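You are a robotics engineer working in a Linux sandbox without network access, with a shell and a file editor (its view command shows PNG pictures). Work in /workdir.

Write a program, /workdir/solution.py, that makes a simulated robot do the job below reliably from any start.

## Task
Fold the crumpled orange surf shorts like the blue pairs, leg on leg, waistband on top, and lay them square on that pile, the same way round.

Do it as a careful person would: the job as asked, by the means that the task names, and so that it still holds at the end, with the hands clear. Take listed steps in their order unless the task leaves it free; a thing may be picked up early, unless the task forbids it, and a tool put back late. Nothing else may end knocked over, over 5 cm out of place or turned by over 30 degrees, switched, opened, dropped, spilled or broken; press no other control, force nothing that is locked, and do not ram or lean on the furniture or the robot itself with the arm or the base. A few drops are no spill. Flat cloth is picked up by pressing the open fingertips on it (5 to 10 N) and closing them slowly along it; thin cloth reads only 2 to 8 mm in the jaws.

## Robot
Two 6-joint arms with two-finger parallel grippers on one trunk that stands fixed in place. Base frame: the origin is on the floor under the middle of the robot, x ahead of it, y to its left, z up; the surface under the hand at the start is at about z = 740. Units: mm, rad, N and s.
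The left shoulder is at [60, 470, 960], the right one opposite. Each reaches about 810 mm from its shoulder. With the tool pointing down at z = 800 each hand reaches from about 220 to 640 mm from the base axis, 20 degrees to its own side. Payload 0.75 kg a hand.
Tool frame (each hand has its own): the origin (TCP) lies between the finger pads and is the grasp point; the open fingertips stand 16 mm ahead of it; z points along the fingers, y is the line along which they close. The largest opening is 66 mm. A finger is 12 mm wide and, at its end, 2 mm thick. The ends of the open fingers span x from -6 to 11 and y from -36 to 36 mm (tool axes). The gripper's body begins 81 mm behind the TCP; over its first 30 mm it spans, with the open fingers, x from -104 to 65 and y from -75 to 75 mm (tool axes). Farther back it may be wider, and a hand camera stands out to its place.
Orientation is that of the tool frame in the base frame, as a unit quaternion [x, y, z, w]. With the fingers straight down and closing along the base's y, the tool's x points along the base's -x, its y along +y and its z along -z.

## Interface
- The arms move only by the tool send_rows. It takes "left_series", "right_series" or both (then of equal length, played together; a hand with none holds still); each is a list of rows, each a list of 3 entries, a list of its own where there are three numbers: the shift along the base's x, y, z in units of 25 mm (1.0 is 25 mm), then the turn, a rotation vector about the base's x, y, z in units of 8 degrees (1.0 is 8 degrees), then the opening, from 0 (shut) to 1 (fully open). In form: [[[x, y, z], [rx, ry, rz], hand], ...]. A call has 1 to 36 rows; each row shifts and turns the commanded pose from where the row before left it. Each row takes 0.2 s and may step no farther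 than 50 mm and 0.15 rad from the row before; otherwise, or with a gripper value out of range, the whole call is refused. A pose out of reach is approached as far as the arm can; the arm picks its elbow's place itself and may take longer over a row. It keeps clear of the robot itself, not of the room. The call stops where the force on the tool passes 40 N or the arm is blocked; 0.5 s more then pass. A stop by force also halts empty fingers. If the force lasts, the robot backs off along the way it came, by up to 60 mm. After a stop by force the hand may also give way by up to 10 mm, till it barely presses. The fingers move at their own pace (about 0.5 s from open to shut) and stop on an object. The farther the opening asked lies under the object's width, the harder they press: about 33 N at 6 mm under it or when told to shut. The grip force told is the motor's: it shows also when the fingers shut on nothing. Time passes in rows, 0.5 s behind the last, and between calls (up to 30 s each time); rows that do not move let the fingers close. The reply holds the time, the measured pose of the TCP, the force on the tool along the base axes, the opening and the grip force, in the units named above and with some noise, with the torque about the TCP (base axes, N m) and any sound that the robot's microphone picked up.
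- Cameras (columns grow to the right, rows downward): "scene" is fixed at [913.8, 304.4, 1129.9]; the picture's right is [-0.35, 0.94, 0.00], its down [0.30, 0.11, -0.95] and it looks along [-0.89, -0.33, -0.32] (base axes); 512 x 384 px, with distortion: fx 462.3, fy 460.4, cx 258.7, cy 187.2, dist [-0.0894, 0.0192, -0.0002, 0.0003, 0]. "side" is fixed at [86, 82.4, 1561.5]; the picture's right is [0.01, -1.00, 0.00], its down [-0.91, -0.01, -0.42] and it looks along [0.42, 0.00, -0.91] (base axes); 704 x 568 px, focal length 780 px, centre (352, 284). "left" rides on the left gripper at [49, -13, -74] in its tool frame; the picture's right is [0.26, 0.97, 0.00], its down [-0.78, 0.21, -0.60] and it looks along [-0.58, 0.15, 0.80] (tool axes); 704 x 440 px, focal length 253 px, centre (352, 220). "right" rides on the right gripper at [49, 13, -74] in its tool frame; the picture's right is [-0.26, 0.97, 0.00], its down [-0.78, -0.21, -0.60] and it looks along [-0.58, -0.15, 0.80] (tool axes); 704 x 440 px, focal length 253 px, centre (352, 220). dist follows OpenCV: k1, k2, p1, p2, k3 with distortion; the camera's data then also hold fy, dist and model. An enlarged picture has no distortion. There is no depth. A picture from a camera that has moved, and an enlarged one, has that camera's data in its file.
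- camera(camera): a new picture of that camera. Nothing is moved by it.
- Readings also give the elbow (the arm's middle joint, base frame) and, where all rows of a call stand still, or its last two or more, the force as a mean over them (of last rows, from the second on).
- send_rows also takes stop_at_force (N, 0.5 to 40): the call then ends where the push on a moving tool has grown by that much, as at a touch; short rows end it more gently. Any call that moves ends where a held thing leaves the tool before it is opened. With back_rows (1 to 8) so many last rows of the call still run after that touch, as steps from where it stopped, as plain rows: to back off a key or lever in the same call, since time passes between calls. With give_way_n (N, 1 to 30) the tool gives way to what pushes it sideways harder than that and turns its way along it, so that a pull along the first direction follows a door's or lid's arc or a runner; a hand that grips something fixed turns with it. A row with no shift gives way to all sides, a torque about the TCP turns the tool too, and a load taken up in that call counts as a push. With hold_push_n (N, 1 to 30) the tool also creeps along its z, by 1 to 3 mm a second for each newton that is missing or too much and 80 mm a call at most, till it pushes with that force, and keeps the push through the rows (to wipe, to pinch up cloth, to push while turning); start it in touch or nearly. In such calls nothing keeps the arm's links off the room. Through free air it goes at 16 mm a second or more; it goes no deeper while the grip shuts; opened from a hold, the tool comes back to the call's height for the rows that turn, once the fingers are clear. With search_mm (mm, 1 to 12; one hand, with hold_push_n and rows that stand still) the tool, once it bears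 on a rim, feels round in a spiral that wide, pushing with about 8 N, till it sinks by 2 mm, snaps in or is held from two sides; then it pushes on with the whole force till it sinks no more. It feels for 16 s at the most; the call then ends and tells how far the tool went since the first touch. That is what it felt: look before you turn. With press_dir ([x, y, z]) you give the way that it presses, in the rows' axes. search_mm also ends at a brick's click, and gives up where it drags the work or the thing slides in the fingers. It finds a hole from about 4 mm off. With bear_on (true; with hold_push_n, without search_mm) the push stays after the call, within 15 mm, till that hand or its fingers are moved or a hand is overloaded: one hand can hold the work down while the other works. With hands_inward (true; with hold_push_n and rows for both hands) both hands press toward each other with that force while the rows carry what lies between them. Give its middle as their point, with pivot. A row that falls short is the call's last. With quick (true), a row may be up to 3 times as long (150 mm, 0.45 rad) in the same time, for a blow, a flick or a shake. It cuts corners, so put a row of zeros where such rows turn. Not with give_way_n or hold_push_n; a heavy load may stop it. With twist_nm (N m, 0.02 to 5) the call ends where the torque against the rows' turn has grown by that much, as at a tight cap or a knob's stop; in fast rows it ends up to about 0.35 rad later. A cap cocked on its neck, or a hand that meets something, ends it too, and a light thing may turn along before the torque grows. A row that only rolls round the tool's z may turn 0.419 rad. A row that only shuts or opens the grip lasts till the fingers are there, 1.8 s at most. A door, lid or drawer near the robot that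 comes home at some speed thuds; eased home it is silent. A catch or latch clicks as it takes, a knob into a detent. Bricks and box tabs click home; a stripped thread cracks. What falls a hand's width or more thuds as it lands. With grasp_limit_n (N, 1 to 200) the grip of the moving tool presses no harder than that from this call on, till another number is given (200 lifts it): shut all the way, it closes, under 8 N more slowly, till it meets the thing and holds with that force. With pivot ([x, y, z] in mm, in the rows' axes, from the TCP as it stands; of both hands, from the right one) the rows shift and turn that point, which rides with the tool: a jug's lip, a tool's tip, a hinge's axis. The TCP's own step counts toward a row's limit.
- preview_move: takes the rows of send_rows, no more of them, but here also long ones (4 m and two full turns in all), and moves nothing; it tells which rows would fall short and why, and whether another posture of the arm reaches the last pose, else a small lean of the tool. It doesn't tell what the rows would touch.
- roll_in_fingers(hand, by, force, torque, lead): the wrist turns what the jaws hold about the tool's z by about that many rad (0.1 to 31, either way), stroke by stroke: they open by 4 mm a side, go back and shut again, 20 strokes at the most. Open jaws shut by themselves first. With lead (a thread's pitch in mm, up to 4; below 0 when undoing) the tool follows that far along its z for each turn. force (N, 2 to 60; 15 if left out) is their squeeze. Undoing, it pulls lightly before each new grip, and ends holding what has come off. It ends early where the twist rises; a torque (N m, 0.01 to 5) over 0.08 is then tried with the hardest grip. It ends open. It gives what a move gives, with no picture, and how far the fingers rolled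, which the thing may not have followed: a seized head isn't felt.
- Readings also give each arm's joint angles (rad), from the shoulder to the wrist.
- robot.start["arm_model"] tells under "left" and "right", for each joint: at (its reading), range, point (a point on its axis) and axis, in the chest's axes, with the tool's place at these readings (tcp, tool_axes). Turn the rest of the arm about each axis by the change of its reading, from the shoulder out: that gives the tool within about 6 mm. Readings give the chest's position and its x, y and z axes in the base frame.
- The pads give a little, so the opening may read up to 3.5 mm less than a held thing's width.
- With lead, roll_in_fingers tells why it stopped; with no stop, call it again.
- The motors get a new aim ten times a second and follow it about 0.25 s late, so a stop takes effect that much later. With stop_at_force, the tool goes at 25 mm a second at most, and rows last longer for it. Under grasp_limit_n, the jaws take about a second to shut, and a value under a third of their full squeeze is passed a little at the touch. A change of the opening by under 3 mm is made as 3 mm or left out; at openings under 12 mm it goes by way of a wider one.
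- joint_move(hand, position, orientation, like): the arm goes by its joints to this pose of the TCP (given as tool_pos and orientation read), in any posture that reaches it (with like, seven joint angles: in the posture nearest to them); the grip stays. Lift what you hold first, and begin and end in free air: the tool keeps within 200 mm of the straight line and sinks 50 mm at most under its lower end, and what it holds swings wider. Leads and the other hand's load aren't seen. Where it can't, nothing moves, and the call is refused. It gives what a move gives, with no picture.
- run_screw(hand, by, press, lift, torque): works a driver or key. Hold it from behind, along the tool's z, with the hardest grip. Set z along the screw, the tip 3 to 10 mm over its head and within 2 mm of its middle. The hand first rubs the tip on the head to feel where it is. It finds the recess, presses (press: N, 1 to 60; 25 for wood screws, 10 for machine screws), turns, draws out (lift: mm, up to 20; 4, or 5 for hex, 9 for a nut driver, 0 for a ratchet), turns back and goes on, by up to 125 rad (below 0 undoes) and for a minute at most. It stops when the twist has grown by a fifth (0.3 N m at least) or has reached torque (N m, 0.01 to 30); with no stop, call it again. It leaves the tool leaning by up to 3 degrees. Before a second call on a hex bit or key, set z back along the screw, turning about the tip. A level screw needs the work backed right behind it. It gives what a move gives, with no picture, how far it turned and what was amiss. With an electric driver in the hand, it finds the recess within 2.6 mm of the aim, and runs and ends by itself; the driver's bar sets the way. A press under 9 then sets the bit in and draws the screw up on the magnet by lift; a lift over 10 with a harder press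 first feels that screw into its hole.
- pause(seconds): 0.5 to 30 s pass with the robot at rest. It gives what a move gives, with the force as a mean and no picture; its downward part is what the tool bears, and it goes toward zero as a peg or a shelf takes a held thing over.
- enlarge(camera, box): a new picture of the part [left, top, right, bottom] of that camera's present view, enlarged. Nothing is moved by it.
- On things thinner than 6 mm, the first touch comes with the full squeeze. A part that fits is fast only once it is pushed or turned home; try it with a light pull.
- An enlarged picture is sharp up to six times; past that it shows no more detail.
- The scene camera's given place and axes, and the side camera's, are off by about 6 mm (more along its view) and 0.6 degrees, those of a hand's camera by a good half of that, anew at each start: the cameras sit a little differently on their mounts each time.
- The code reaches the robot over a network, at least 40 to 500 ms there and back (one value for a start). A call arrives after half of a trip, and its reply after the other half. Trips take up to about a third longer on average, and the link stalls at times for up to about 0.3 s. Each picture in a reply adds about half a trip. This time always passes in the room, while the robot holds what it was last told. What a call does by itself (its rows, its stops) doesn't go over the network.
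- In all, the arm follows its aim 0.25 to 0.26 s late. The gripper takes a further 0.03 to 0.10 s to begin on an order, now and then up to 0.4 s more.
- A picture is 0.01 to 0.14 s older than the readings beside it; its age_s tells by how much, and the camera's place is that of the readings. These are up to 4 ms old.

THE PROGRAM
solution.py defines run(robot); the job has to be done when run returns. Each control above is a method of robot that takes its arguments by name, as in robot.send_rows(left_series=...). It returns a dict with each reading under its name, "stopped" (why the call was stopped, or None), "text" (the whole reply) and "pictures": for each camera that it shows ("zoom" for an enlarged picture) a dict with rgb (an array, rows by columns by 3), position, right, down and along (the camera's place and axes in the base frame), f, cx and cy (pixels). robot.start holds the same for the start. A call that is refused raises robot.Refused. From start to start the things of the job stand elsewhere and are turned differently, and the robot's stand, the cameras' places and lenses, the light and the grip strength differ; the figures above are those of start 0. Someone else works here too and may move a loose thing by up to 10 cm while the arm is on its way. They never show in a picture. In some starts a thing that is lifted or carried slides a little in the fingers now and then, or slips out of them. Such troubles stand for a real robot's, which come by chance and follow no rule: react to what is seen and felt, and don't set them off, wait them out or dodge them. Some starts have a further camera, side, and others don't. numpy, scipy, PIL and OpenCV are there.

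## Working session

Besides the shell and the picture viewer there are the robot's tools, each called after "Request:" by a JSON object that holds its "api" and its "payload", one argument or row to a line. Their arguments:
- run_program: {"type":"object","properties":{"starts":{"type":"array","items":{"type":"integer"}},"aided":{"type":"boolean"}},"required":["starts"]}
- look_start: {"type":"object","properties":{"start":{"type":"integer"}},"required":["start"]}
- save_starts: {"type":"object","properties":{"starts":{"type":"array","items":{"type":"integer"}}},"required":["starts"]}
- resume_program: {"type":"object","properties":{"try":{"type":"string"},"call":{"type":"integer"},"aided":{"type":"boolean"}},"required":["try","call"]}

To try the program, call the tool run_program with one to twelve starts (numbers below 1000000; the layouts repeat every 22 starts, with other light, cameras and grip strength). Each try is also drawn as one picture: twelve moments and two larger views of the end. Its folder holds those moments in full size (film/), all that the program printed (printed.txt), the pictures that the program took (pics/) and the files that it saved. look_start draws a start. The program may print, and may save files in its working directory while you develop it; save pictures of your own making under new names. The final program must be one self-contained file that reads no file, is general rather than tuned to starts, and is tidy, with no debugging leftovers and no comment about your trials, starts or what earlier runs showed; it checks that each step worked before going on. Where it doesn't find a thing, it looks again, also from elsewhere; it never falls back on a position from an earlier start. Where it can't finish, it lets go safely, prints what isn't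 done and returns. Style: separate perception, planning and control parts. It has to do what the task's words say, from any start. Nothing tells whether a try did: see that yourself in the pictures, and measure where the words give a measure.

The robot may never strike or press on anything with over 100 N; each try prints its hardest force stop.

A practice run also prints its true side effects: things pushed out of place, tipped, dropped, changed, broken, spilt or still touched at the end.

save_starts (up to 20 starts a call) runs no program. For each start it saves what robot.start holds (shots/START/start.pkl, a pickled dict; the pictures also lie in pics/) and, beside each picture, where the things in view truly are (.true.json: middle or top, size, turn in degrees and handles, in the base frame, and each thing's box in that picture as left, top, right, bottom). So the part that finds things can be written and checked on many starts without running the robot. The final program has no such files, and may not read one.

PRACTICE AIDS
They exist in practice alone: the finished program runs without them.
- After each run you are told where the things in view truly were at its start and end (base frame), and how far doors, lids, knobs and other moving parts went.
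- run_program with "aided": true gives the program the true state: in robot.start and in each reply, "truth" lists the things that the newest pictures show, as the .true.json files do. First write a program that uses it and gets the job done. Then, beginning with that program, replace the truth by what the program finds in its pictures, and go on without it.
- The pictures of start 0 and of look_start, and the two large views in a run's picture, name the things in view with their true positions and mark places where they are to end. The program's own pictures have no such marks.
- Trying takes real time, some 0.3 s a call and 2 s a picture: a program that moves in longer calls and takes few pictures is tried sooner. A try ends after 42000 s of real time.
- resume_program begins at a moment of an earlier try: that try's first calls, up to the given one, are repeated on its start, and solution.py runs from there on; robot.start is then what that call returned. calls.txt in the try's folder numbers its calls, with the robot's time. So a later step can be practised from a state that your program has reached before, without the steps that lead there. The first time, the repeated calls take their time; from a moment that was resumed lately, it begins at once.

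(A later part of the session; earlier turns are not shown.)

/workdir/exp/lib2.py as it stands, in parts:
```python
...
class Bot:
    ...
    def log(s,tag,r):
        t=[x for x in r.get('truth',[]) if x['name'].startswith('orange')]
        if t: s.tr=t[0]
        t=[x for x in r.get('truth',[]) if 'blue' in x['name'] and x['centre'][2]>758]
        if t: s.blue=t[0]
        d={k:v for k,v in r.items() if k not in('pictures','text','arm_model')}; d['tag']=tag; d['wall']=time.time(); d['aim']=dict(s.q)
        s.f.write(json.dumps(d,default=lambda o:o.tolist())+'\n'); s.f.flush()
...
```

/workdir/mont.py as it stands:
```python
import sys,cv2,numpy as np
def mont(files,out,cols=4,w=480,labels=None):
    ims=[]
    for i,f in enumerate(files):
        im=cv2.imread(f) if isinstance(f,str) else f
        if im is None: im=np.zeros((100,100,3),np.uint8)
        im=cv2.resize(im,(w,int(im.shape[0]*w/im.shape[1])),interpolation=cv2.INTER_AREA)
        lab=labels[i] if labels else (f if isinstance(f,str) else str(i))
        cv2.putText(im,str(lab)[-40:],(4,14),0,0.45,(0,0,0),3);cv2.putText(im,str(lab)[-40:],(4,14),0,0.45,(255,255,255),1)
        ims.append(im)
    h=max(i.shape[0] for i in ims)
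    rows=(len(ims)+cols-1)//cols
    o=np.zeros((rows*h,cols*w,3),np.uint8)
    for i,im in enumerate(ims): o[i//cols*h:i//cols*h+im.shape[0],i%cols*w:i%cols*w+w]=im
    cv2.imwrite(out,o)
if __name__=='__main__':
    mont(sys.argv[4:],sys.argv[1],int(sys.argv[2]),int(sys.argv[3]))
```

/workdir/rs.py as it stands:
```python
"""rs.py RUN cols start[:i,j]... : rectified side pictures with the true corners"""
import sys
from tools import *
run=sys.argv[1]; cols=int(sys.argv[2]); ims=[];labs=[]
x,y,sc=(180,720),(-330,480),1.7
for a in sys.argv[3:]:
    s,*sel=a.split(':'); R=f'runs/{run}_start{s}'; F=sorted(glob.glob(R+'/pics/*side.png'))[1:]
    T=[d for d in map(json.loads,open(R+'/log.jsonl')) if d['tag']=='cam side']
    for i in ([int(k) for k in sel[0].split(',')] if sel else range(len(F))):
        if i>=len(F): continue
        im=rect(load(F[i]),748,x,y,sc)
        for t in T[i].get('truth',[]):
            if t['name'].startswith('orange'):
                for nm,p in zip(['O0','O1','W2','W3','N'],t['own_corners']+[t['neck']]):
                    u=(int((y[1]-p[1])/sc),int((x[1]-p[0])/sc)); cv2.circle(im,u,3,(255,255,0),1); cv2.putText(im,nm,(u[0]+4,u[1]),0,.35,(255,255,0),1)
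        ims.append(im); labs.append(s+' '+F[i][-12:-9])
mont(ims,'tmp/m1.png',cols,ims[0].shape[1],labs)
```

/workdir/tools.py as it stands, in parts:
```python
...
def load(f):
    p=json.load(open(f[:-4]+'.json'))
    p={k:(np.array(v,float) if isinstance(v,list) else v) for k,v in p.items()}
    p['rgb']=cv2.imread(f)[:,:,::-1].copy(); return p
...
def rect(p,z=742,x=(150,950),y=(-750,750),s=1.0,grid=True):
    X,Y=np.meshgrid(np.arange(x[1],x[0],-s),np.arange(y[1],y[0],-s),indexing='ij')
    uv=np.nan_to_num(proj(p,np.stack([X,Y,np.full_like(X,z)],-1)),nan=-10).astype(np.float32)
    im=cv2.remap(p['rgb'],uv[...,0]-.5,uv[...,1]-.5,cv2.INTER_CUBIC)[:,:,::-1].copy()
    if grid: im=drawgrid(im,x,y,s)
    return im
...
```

Request:
{"api": "run_program", "payload": {
  "starts": [0,17,14,3,7,12,21,15,13,16,19,11],
  "aided": true
}}

```text
start 0: the program ran to its end; ended at 18 s after 11 calls; force stops 0; side effects: none; picture: runs/010_start0/film.png
truly, at the start (base frame, mm): orange surf shorts middle [443.0, 123.0, 767.0], its own corners (two of the hem, then the upper outer ends) [[492.0, 92.0, 741.0], [467.0, 214.0, 741.0], [479.0, 158.0, 753.0], [531.0, 136.0, 741.0]], the middle of its top edge [446.0, 265.0, 773.0], 24% lying open; folded blue shorts middle [436.0, -410.0, 764.0], turned -89.0 degrees; folded blue shorts middle [428.0, -413.0, 748.0], turned -91.0 degrees
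truly, at the end (base frame, mm): orange surf shorts middle [500.0, 288.0, 761.0], its own corners (two of the hem, then the upper outer ends) [[547.0, 226.0, 741.0], [498.0, 299.0, 741.0], [501.0, 317.0, 785.0], [452.0, 394.0, 785.0]], the middle of its top edge [345.0, 313.0, 771.0], 24% lying open; folded blue shorts middle [436.0, -410.0, 764.0], turned -89.0 degrees; folded blue shorts middle [428.0, -413.0, 748.0], turned -91.0 degrees
variant 0 (440, 258, 732, -12) (306, 94, 45); yaw 45.0; shut 6.1 [7.5, 0.0]; [4.2, 0.0]; dO 88 dW 91 17.9

start 17: the program ran to its end; ended at 21 s after 11 calls; force stops 0; side effects: none; picture: runs/010_start17/film.png
truly, at the start (base frame, mm): orange surf shorts middle [437.0, 127.0, 767.0], its own corners (two of the hem, then the upper outer ends) [[483.0, 91.0, 741.0], [472.0, 215.0, 741.0], [477.0, 157.0, 753.0], [526.0, 129.0, 741.0]], the middle of its top edge [457.0, 268.0, 773.0], 24% lying open; folded blue shorts middle [436.0, -310.0, 764.0], turned -89.0 degrees; folded blue shorts middle [428.0, -313.0, 748.0], turned -91.0 degrees
truly, at the end (base frame, mm): orange surf shorts middle [439.0, 117.0, 749.0], its own corners (two of the hem, then the upper outer ends) [[556.0, -120.0, 755.0], [540.0, -97.0, 742.0], [497.0, 346.0, 743.0], [501.0, 337.0, 782.0]], the middle of its top edge [349.0, 332.0, 761.0], 47% lying open; folded blue shorts middle [436.0, -310.0, 764.0], turned -89.0 degrees; folded blue shorts middle [428.0, -313.0, 748.0], turned -91.0 degrees
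variant 1 (440, 248, 752, -12) (308, 88, 15); yaw 15.0; shut 7.1 [7.8, 5.0]; [6.5, 4.0]; dO 31 dW 40 20.0

start 14: the program ran to its end; ended at 18 s after 11 calls; force stops 0; side effects: none; picture: runs/010_start14/film.png
truly, at the start (base frame, mm): orange surf shorts middle [448.0, 134.0, 767.0], its own corners (two of the hem, then the upper outer ends) [[486.0, 90.0, 741.0], [499.0, 214.0, 741.0], [494.0, 156.0, 753.0], [536.0, 120.0, 741.0]], the middle of its top edge [495.0, 269.0, 773.0], 24% lying open; shallow washing basket middle [770.0, 550.0, 775.0], turned -90.0 degrees
truly, at the end (base frame, mm): orange surf shorts middle [438.0, 157.0, 750.0], its own corners (two of the hem, then the upper outer ends) [[565.0, -129.0, 748.0], [636.0, 246.0, 747.0], [434.0, 249.0, 748.0], [515.0, 312.0, 775.0]], the middle of its top edge [352.0, 327.0, 765.0], 50% lying open; folded blue shorts middle [436.0, -410.0, 764.0], turned -89.0 degrees; folded blue shorts middle [428.0, -413.0, 748.0], turned -91.0 degrees
variant 2 (424, 250, 740, -20) None; yaw -35.0;   PLAN shut right reach 599 q4 -0.0 0.0 q5 52.0 58.0 q6 -121.0 -120.0
shut 6.1 [8.1, 2.5]; [7.0, 2.5]; dO 382 dW 106 17.4

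start 3: the program ran to its end; ended at 19 s after 11 calls; force stops 0; side effects: none; picture: runs/010_start3/film.png
truly, at the start (base frame, mm): orange surf shorts middle [474.0, 66.0, 767.0], its own corners (two of the hem, then the upper outer ends) [[513.0, 24.0, 741.0], [522.0, 148.0, 741.0], [519.0, 90.0, 753.0], [562.0, 54.0, 741.0]], the middle of its top edge [516.0, 203.0, 773.0], 24% lying open; folded blue shorts middle [436.0, -360.0, 764.0], turned -89.0 degrees; folded blue shorts middle [428.0, -363.0, 748.0], turned -91.0 degrees
truly, at the end (base frame, mm): orange surf shorts middle [421.0, 69.0, 751.0], its own corners (two of the hem, then the upper outer ends) [[544.0, -153.0, 741.0], [476.0, -120.0, 741.0], [465.0, 211.0, 768.0], [482.0, 297.0, 754.0]], the middle of its top edge [320.0, 309.0, 765.0], 47% lying open; folded blue shorts middle [436.0, -360.0, 764.0], turned -89.0 degrees; folded blue shorts middle [428.0, -363.0, 748.0], turned -91.0 degrees
variant 3 (440, 240, 756, -102) (318, 84, 70); yaw 70.0; shut 7.0 [8.7, 4.5]; [3.4, 3.6]; dO 76 dW 89 18.7

start 7: the program ran to its end; ended at 18 s after 11 calls; force stops 0; side effects: none; picture: runs/010_start7/film.png
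truly, at the start (base frame, mm): orange surf shorts middle [488.0, 18.0, 767.0], its own corners (two of the hem, then the upper outer ends) [[536.0, -14.0, 741.0], [515.0, 108.0, 741.0], [525.0, 51.0, 753.0], [576.0, 28.0, 741.0]], the middle of its top edge [496.0, 160.0, 773.0], 24% lying open; folded blue shorts middle [436.0, -410.0, 764.0], turned -89.0 degrees; folded blue shorts middle [428.0, -413.0, 748.0], turned -91.0 degrees
truly, at the end (base frame, mm): orange surf shorts middle [441.0, 89.0, 749.0], its own corners (two of the hem, then the upper outer ends) [[542.0, -121.0, 748.0], [510.0, -139.0, 772.0], [512.0, 297.0, 741.0], [511.0, 324.0, 767.0]], the middle of its top edge [344.0, 315.0, 767.0], 47% lying open; folded blue shorts middle [436.0, -410.0, 764.0], turned -89.0 degrees; folded blue shorts middle [428.0, -413.0, 748.0], turned -91.0 degrees
variant 4 (432, 260, 745, -5) (306, 94, 45); yaw 45.0; shut 6.2 [3.3, 3.9]; [3.2, 3.9]; dO 44 dW 37 17.8

start 12: the program ran to its end; ended at 20 s after 11 calls; force stops 0; side effects: none; picture: runs/010_start12/film.png
truly, at the start (base frame, mm): orange surf shorts middle [491.0, 3.0, 767.0], its own corners (two of the hem, then the upper outer ends) [[534.0, -34.0, 741.0], [529.0, 90.0, 741.0], [532.0, 32.0, 753.0], [580.0, 2.0, 741.0]], the middle of its top edge [517.0, 144.0, 773.0], 24% lying open; folded blue shorts middle [436.0, -410.0, 764.0], turned -89.0 degrees; folded blue shorts middle [428.0, -413.0, 748.0], turned -91.0 degrees
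truly, at the end (base frame, mm): orange surf shorts middle [455.0, 83.0, 752.0], its own corners (two of the hem, then the upper outer ends) [[559.0, -128.0, 755.0], [525.0, -142.0, 742.0], [493.0, 271.0, 741.0], [520.0, 279.0, 743.0]], the middle of its top edge [353.0, 315.0, 746.0], 48% lying open; folded blue shorts middle [436.0, -410.0, 764.0], turned -89.0 degrees; folded blue shorts middle [428.0, -413.0, 748.0], turned -91.0 degrees
variant 5 (448, 252, 760, -12) (308, 88, 15); yaw 15.0; shut 6.5 [2.8, 3.9]; [2.8, 3.5]; dO 39 dW 28 19.1

start 21: the program ran to its end; ended at 17 s after 11 calls; force stops 0; side effects: none; picture: runs/010_start21/film.png
truly, at the start (base frame, mm): orange surf shorts middle [482.0, 81.0, 767.0], its own corners (two of the hem, then the upper outer ends) [[515.0, 34.0, 741.0], [541.0, 155.0, 741.0], [529.0, 99.0, 753.0], [568.0, 58.0, 741.0]], the middle of its top edge [542.0, 210.0, 773.0], 24% lying open; folded blue shorts middle [436.0, -360.0, 764.0], turned -89.0 degrees; folded blue shorts middle [428.0, -363.0, 748.0], turned -91.0 degrees
truly, at the end (base frame, mm): orange surf shorts middle [448.0, 97.0, 748.0], its own corners (two of the hem, then the upper outer ends) [[574.0, -136.0, 755.0], [571.0, -116.0, 742.0], [496.0, 322.0, 741.0], [497.0, 326.0, 783.0]], the middle of its top edge [352.0, 306.0, 759.0], 47% lying open; folded blue shorts middle [436.0, -360.0, 764.0], turned -89.0 degrees; folded blue shorts middle [428.0, -363.0, 748.0], turned -91.0 degrees
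variant 6 (440, 258, 732, -12) None; yaw -35.0;   PLAN shut right reach 599 q4 -0.0 0.0 q5 59.0 65.0 q6 -123.0 -122.0
shut 6.3 [7.2, 6.5]; [4.0, 3.2]; dO 24 dW 42 17.1

start 15: the program ran to its end; ended at 18 s after 11 calls; force stops 0; side effects: none; picture: runs/010_start15/film.png
truly, at the start (base frame, mm): orange surf shorts middle [465.0, 72.0, 767.0], its own corners (two of the hem, then the upper outer ends) [[511.0, 37.0, 741.0], [497.0, 160.0, 741.0], [504.0, 103.0, 753.0], [554.0, 77.0, 741.0]], the middle of its top edge [481.0, 213.0, 773.0], 24% lying open; folded blue shorts middle [436.0, -410.0, 764.0], turned -89.0 degrees; folded blue shorts middle [428.0, -413.0, 748.0], turned -91.0 degrees
truly, at the end (base frame, mm): orange surf shorts middle [452.0, 122.0, 749.0], its own corners (two of the hem, then the upper outer ends) [[540.0, -119.0, 742.0], [663.0, -27.0, 745.0], [480.0, 286.0, 752.0], [501.0, 321.0, 774.0]], the middle of its top edge [343.0, 310.0, 755.0], 50% lying open; folded blue shorts middle [436.0, -410.0, 764.0], turned -89.0 degrees; folded blue shorts middle [428.0, -413.0, 748.0], turned -91.0 degrees
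variant 7 (440, 248, 752, -12) (318, 84, 70); yaw 70.0; shut 6.3 [7.6, 3.2]; [7.8, 2.8]; dO 154 dW 46 17.3

start 13: the program ran to its end; ended at 19 s after 11 calls; force stops 0; side effects: none; picture: runs/010_start13/film.png
truly, at the start (base frame, mm): orange surf shorts middle [498.0, 135.0, 767.0], its own corners (two of the hem, then the upper outer ends) [[531.0, 88.0, 741.0], [556.0, 210.0, 741.0], [545.0, 153.0, 753.0], [584.0, 112.0, 741.0]], the middle of its top edge [557.0, 265.0, 774.0], 24% lying open; folded blue shorts middle [486.0, -360.0, 764.0], turned -89.0 degrees; folded blue shorts middle [478.0, -363.0, 748.0], turned -91.0 degrees
truly, at the end (base frame, mm): orange surf shorts middle [405.0, 107.0, 752.0], its own corners (two of the hem, then the upper outer ends) [[538.0, -152.0, 742.0], [529.0, 49.0, 741.0], [408.0, 190.0, 744.0], [513.0, 302.0, 768.0]], the middle of its top edge [348.0, 297.0, 744.0], 48% lying open; folded blue shorts middle [486.0, -360.0, 764.0], turned -89.0 degrees; folded blue shorts middle [478.0, -363.0, 748.0], turned -91.0 degrees
variant 8 (424, 250, 740, -20) (306, 94, 45); yaw 60.59987286012593; shut 6.8 [8.7, 6.5]; [7.6, 3.0]; dO 201 dW 155 18.6

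start 16: the program ran to its end; ended at 19 s after 11 calls; force stops 0; side effects: none; picture: runs/010_start16/film.png
truly, at the start (base frame, mm): orange surf shorts middle [455.0, 94.0, 767.0], its own corners (two of the hem, then the upper outer ends) [[507.0, 70.0, 741.0], [468.0, 187.0, 741.0], [487.0, 133.0, 753.0], [541.0, 117.0, 741.0]], the middle of its top edge [441.0, 236.0, 773.0], 24% lying open; folded blue shorts middle [436.0, -410.0, 764.0], turned -89.0 degrees; folded blue shorts middle [428.0, -413.0, 748.0], turned -91.0 degrees
truly, at the end (base frame, mm): orange surf shorts middle [429.0, 95.0, 750.0], its own corners (two of the hem, then the upper outer ends) [[544.0, -110.0, 747.0], [530.0, -139.0, 745.0], [473.0, 225.0, 759.0], [480.0, 326.0, 756.0]], the middle of its top edge [330.0, 326.0, 769.0], 47% lying open; folded blue shorts middle [436.0, -410.0, 764.0], turned -89.0 degrees; folded blue shorts middle [428.0, -413.0, 748.0], turned -91.0 degrees
variant 9 (440, 240, 756, -102) (308, 88, 15); yaw 15.0; shut 6.5 [6.9, 4.1]; [3.4, 3.9]; dO 32 dW 101 18.7

start 19: the program ran to its end; ended at 16 s after 11 calls; force stops 0; side effects: none; picture: runs/010_start19/film.png
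truly, at the start (base frame, mm): orange surf shorts middle [452.0, 200.0, 767.0], its own corners (two of the hem, then the upper outer ends) [[504.0, 173.0, 741.0], [469.0, 293.0, 741.0], [486.0, 237.0, 753.0], [539.0, 219.0, 741.0]], the middle of its top edge [445.0, 342.0, 773.0], 24% lying open; folded blue shorts middle [436.0, -310.0, 764.0], turned -89.0 degrees; folded blue shorts middle [428.0, -313.0, 748.0], turned -91.0 degrees
truly, at the end (base frame, mm): orange surf shorts middle [492.0, 107.0, 754.0], its own corners (two of the hem, then the upper outer ends) [[575.0, -133.0, 753.0], [547.0, 50.0, 741.0], [495.0, 315.0, 794.0], [529.0, 250.0, 757.0]], the middle of its top edge [363.0, 319.0, 766.0], 47% lying open; folded blue shorts middle [436.0, -310.0, 764.0], turned -89.0 degrees; folded blue shorts middle [428.0, -313.0, 748.0], turned -91.0 degrees
variant 10 (432, 260, 745, -5) None; yaw -35.0;   PLAN shut right reach 599 q4 -0.0 0.0 q5 47.0 53.0 q6 -99.0 -98.0
shut 5.3 [7.8, 2.5]; [2.9, 2.5]; dO 186 dW 82 16.1

start 11: the program ran to its end; ended at 17 s after 11 calls; force stops 0; side effects: none; picture: runs/010_start11/film.png
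truly, at the start (base frame, mm): orange surf shorts middle [469.0, 63.0, 767.0], its own corners (two of the hem, then the upper outer ends) [[505.0, 19.0, 741.0], [520.0, 143.0, 741.0], [514.0, 85.0, 753.0], [556.0, 48.0, 741.0]], the middle of its top edge [516.0, 198.0, 773.0], 24% lying open; folded blue shorts middle [436.0, -410.0, 764.0], turned -89.0 degrees; folded blue shorts middle [428.0, -413.0, 748.0], turned -91.0 degrees
truly, at the end (base frame, mm): orange surf shorts middle [451.0, 68.0, 755.0], its own corners (two of the hem, then the upper outer ends) [[544.0, -130.0, 741.0], [486.0, -105.0, 742.0], [506.0, 244.0, 741.0], [513.0, 254.0, 744.0]], the middle of its top edge [357.0, 302.0, 746.0], 44% lying open; folded blue shorts middle [436.0, -410.0, 764.0], turned -89.0 degrees; folded blue shorts middle [428.0, -413.0, 748.0], turned -91.0 degrees
variant 11 (448, 252, 760, -12) (318, 84, 70); yaw 70.0; shut 6.0 [3.0, 8.7]; [3.0, 3.8]; dO 63 dW 13 17.0
```

```bash
cd /workdir; python rs.py 010 4 0:1 17:1 14:1 3:1 7:1 12:1 21:1 15:1 13:1 16:1 19:1 11:1 && cp tmp/m1.png tmp/a1.png && python - <<'E'
from tools import *
ims=[];labs=[]
for s in (0,17,14,3,7,12,21,15,13,16,19,11):
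    f=sorted(glob.glob(f'runs/010_start{s}/pics/*side.png'))[1]; ims.append(cv2.imread(f)); labs.append(str(s))
mont(ims,'tmp/a2.png',4,475,labs)
E
```

```text
(no output)
```

View /workdir/tmp/a1.png

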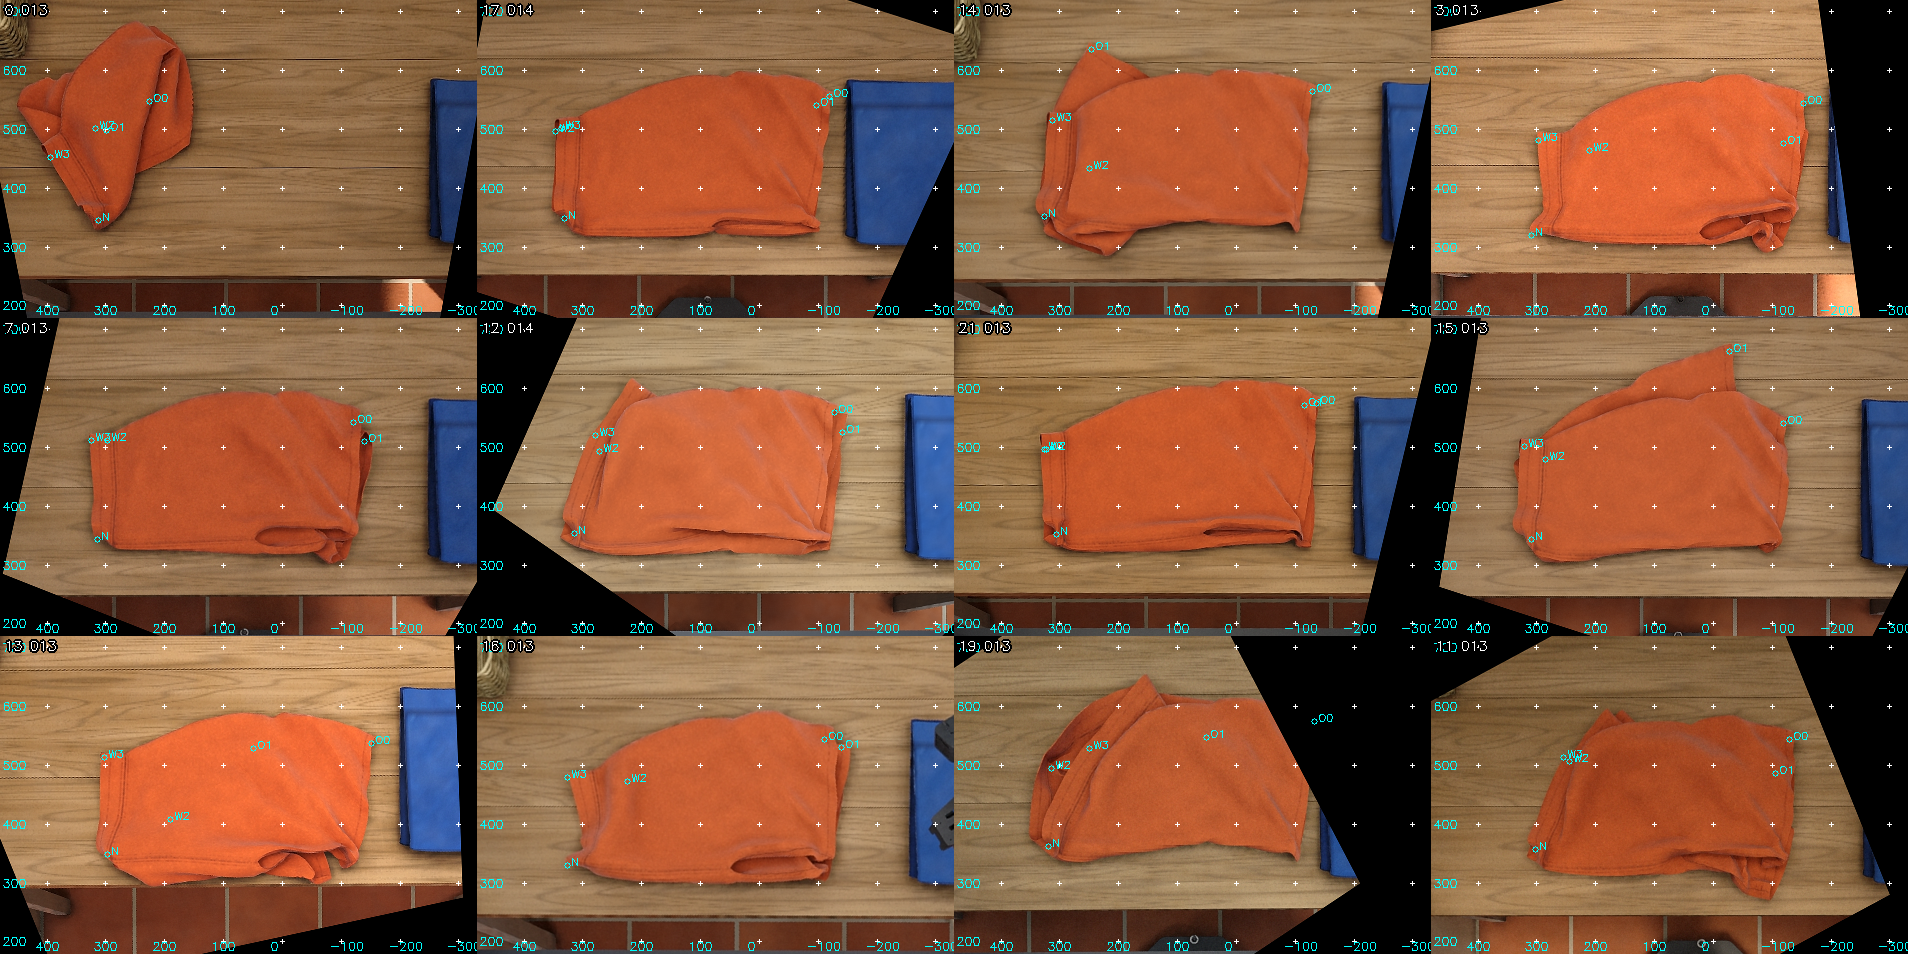

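View /workdir/tmp/a2.png

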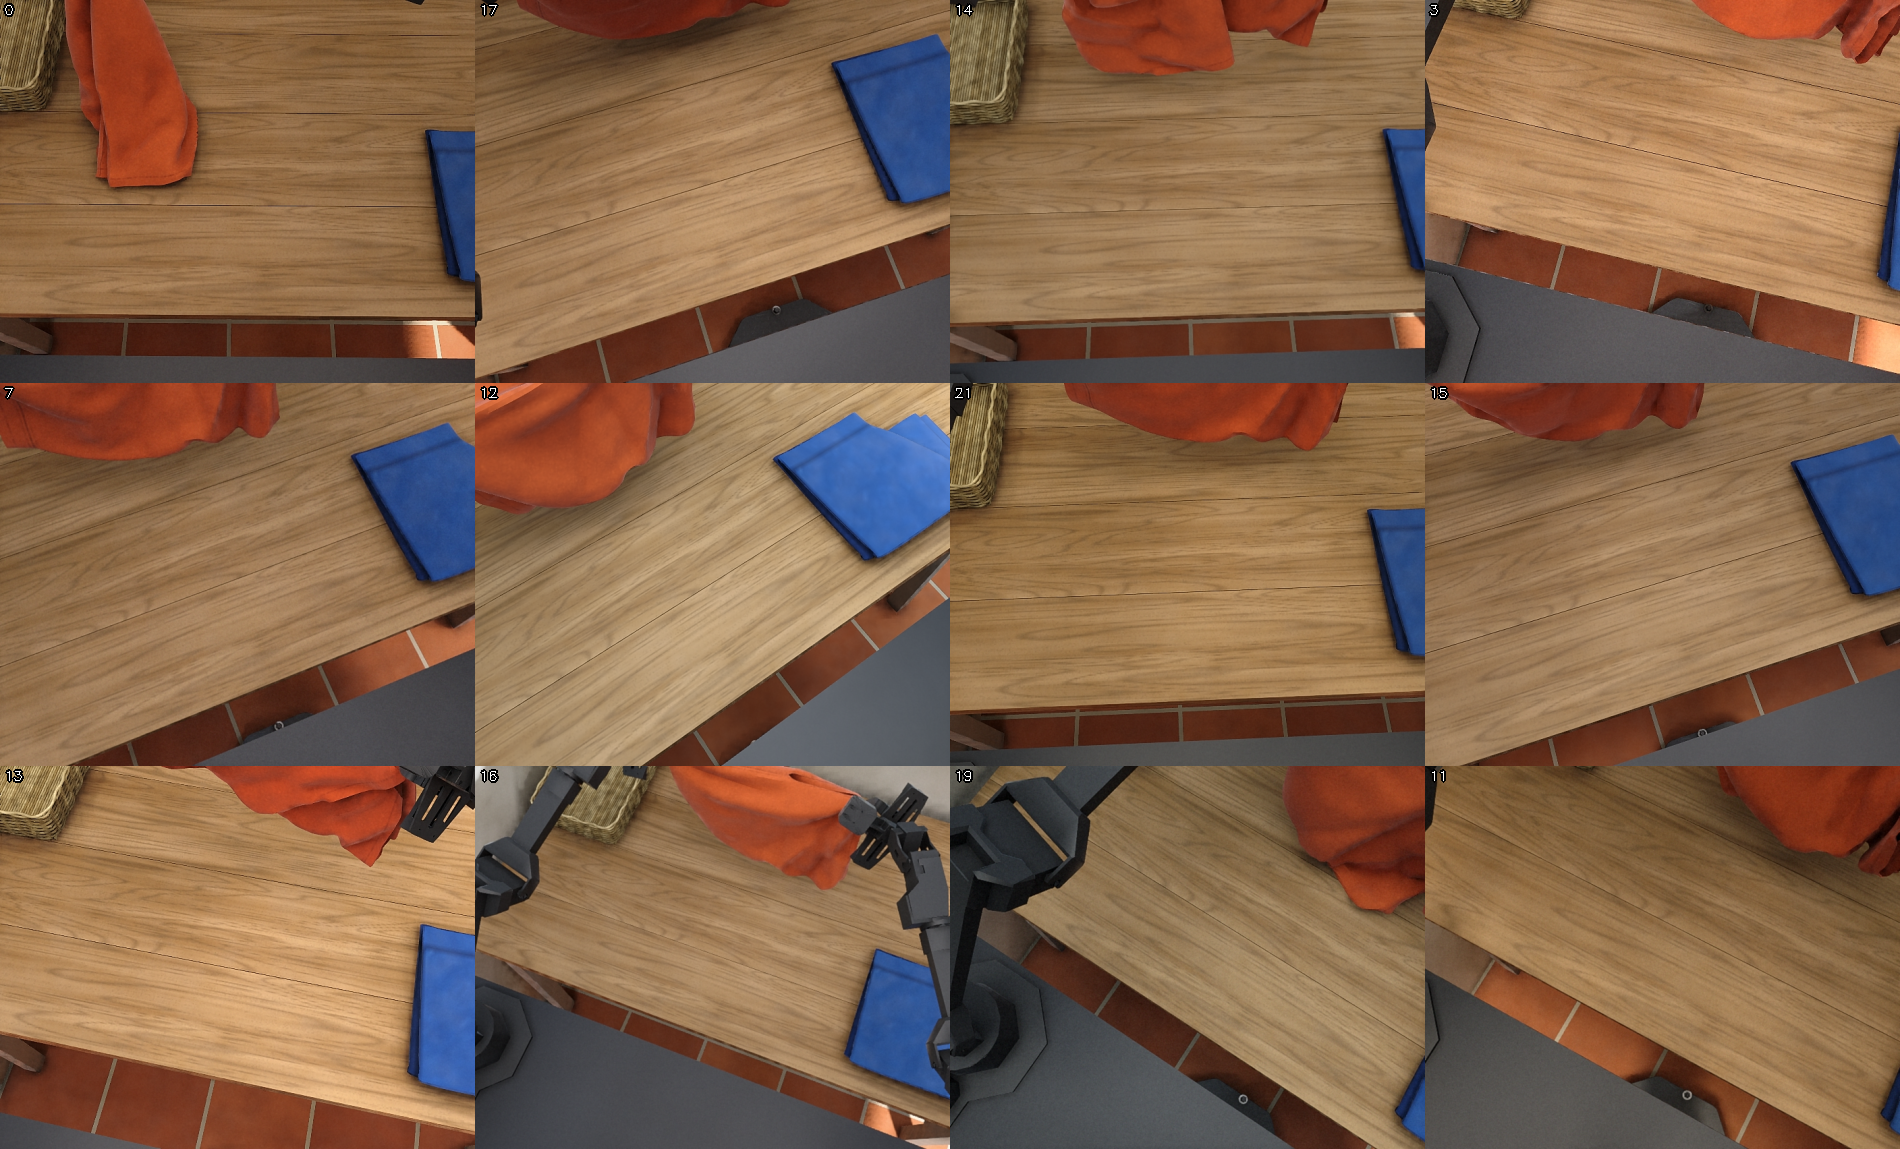

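```bash
cd /workdir && python - <<'E'
import json,glob
for R in sorted(glob.glob('runs/00[2-6]_start*')+glob.glob('runs/010*')+glob.glob('runs/009_start1[67]')):
    try: D=[json.loads(l) for l in open(R+'/log.jsonl')]
    except: continue
    D=[d for d in D if 'time' in d and 'wall' in d]
    if D: print(R,'start wall %.0f'%(D[0]['wall']%10000),'wall %.0f'%(D[-1]['wall']-D[0]['wall']),'sim',D[-1]['time'],[(d['tag'],d['time'],round(d['wall']-D[0]['wall'])) for d in D[1:8]] if '010_start17' in R else '')
E
cat runs/010_start17/calls.txt runs/010_start21/calls.txt | cut -c1-150
```

```text
runs/009_start16 start wall 534 wall 2363 sim 90.7 
runs/009_start17 start wall 586 wall 2580 sim 109.4 
runs/010_start0 start wall 4156 wall 660 sim 17.9 
runs/010_start11 start wall 4190 wall 590 sim 17.0 
runs/010_start12 start wall 4190 wall 597 sim 19.1 
runs/010_start13 start wall 4156 wall 703 sim 18.6 
runs/010_start14 start wall 4155 wall 667 sim 17.4 
runs/010_start15 start wall 4190 wall 621 sim 17.3 
runs/010_start16 start wall 4191 wall 574 sim 18.7 
runs/010_start17 start wall 4190 wall 604 sim 20.0 [('go', 1.5, 3), ('hover', 2.9, 7), ('shut', 7.1, 144), ('up', 12.0, 385), ('lay', 16.7, 554), ('rel', 20.0, 604)]
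runs/010_start19 start wall 4156 wall 568 sim 16.1 
runs/010_start21 start wall 4187 wall 623 sim 17.1 
runs/010_start3 start wall 4153 wall 633 sim 18.7 
runs/010_start7 start wall 4155 wall 642 sim 17.8 
1 1.5 s send_rows
2 2.9 s send_rows
3 3.3 s camera
4 3.8 s camera
5 7.1 s send_rows
6 12.0 s send_rows
7 12.4 s camera
8 12.9 s camera
9 16.7 s send_rows
10 20.0 s send_rows
11 20.4 s camera
1 1.4 s send_rows
2 2.7 s send_rows
3 2.8 s camera
4 2.9 s camera
5 6.3 s send_rows
6 10.8 s send_rows
7 10.9 s camera
8 11.0 s camera
9 14.5 s send_rows
10 17.1 s send_rows
11 17.3 s camera
```

```bash
cd /workdir && python - <<'E'
from tools import *
ims=[]
for s in (17,21,7):
    f=sorted(glob.glob(f'runs/010_start{s}/pics/*side.png'))[-1]; ims.append(rect(load(f),750,(280,660),(-200,400),.64))
ims.append(rect(load('shots/12/pics/000_side.png'),772,(260,640),(-700,-100),.64))
cv2.imwrite('tmp/a1.png',np.vstack([np.hstack(ims[:2]),np.hstack(ims[2:])]))
E
```

```text
(no output)
```

View /workdir/tmp/a1.png

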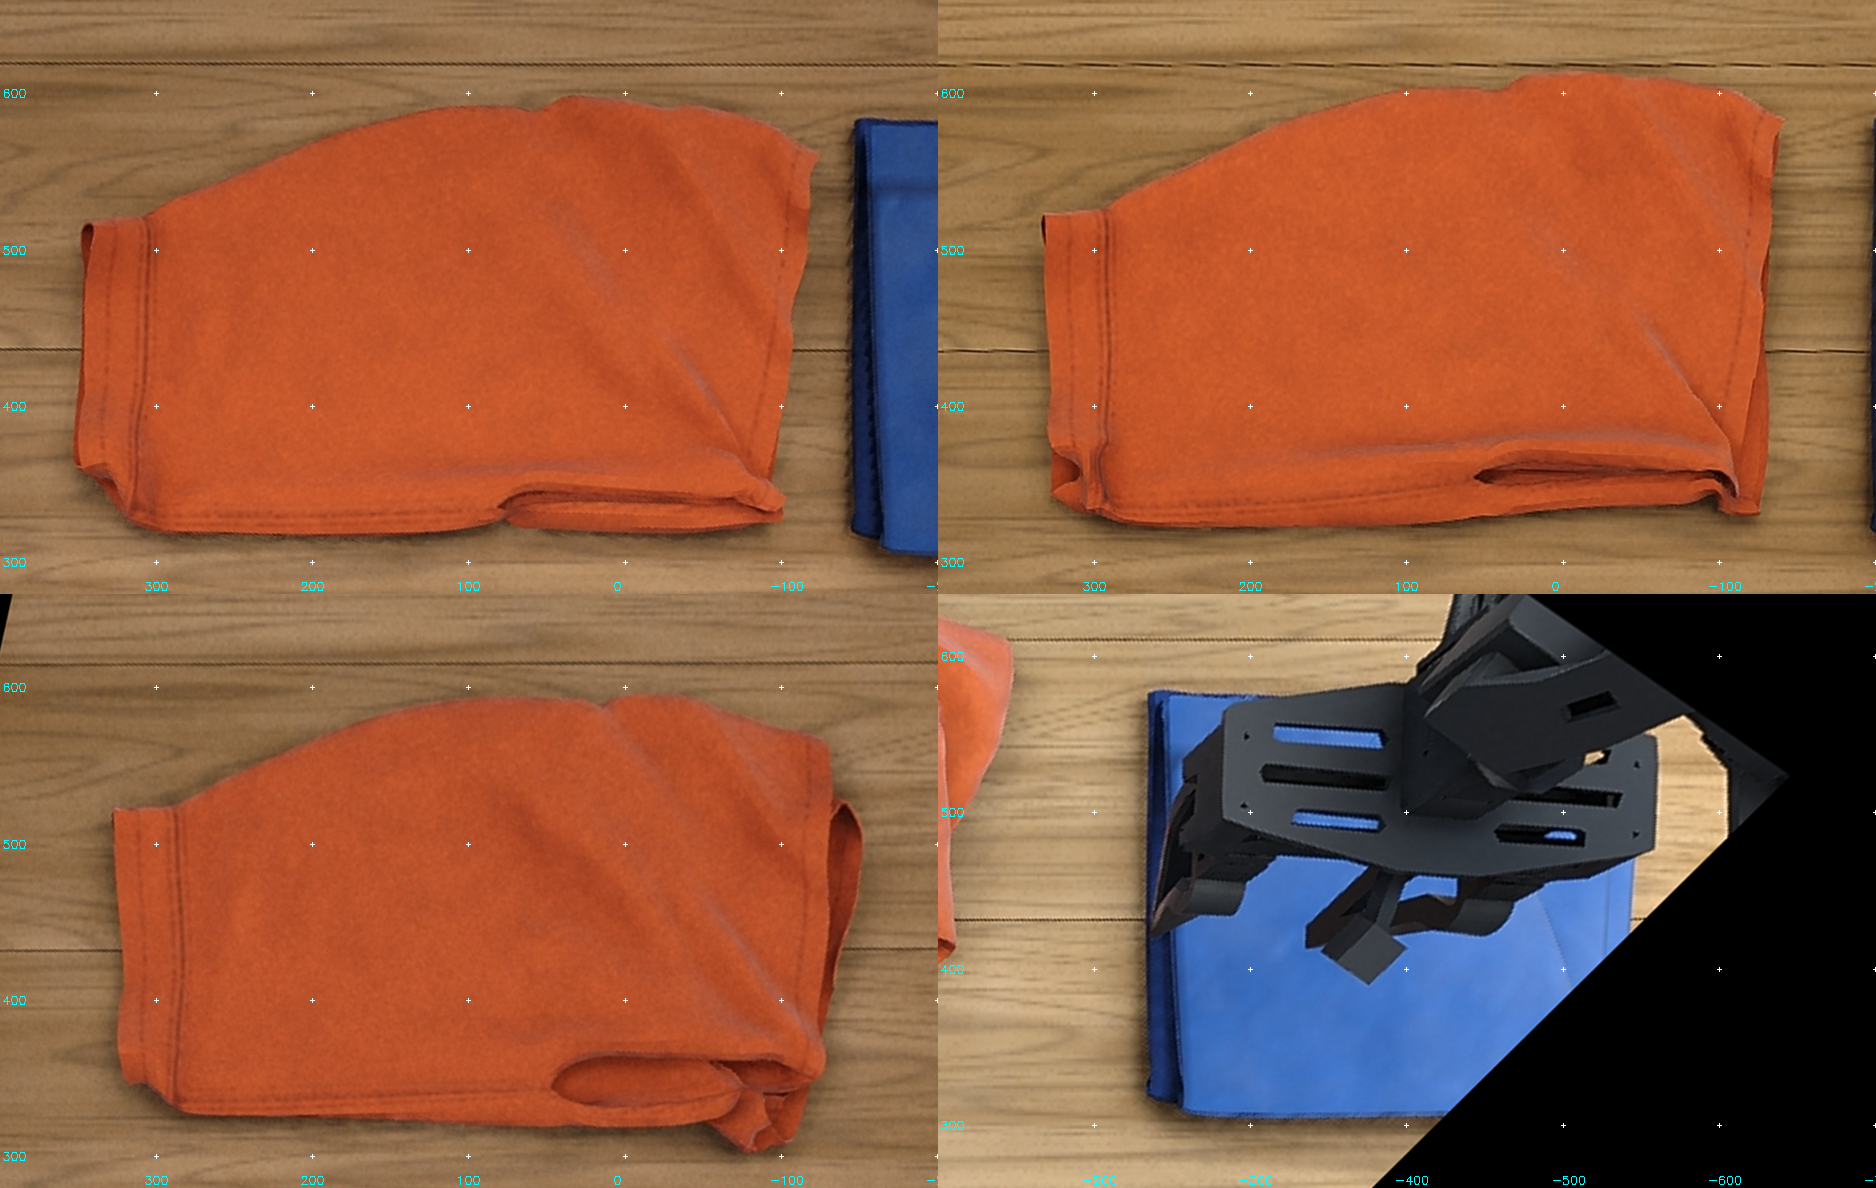

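```bash
cd /workdir && python - <<'E'
from tools import *
ims=[];labs=[]
for s in (3,21):
    R=f'runs/009_start{s}/pics/'
    for n in ('002_left','003_right','014_left','015_right'):
        f=R+n+'.png'; ims.append(cv2.resize(cv2.imread(f),(470,294),interpolation=cv2.INTER_AREA)); labs.append(f'{s} {n}')
    for n in ('002_left','003_right','014_left','015_right'):
        f=R+n+'.png'; ims.append(cv2.resize(rect(load(f),750,(200,763),(-450,450),1.5),(470,294),interpolation=cv2.INTER_AREA)); labs.append(f'{s} {n}')
mont(ims,'tmp/a1.png',4,470,labs)
ims=[];labs=[]
for s in range(22):
    ims.append(rect(load(f'shots/{s}/pics/000_side.png'),750,(200,750),(-620,420),3.3)); labs.append(str(s))
mont(ims,'tmp/a2.png',6,ims[0].shape[1],labs)
E
```

```text
(no output)
```

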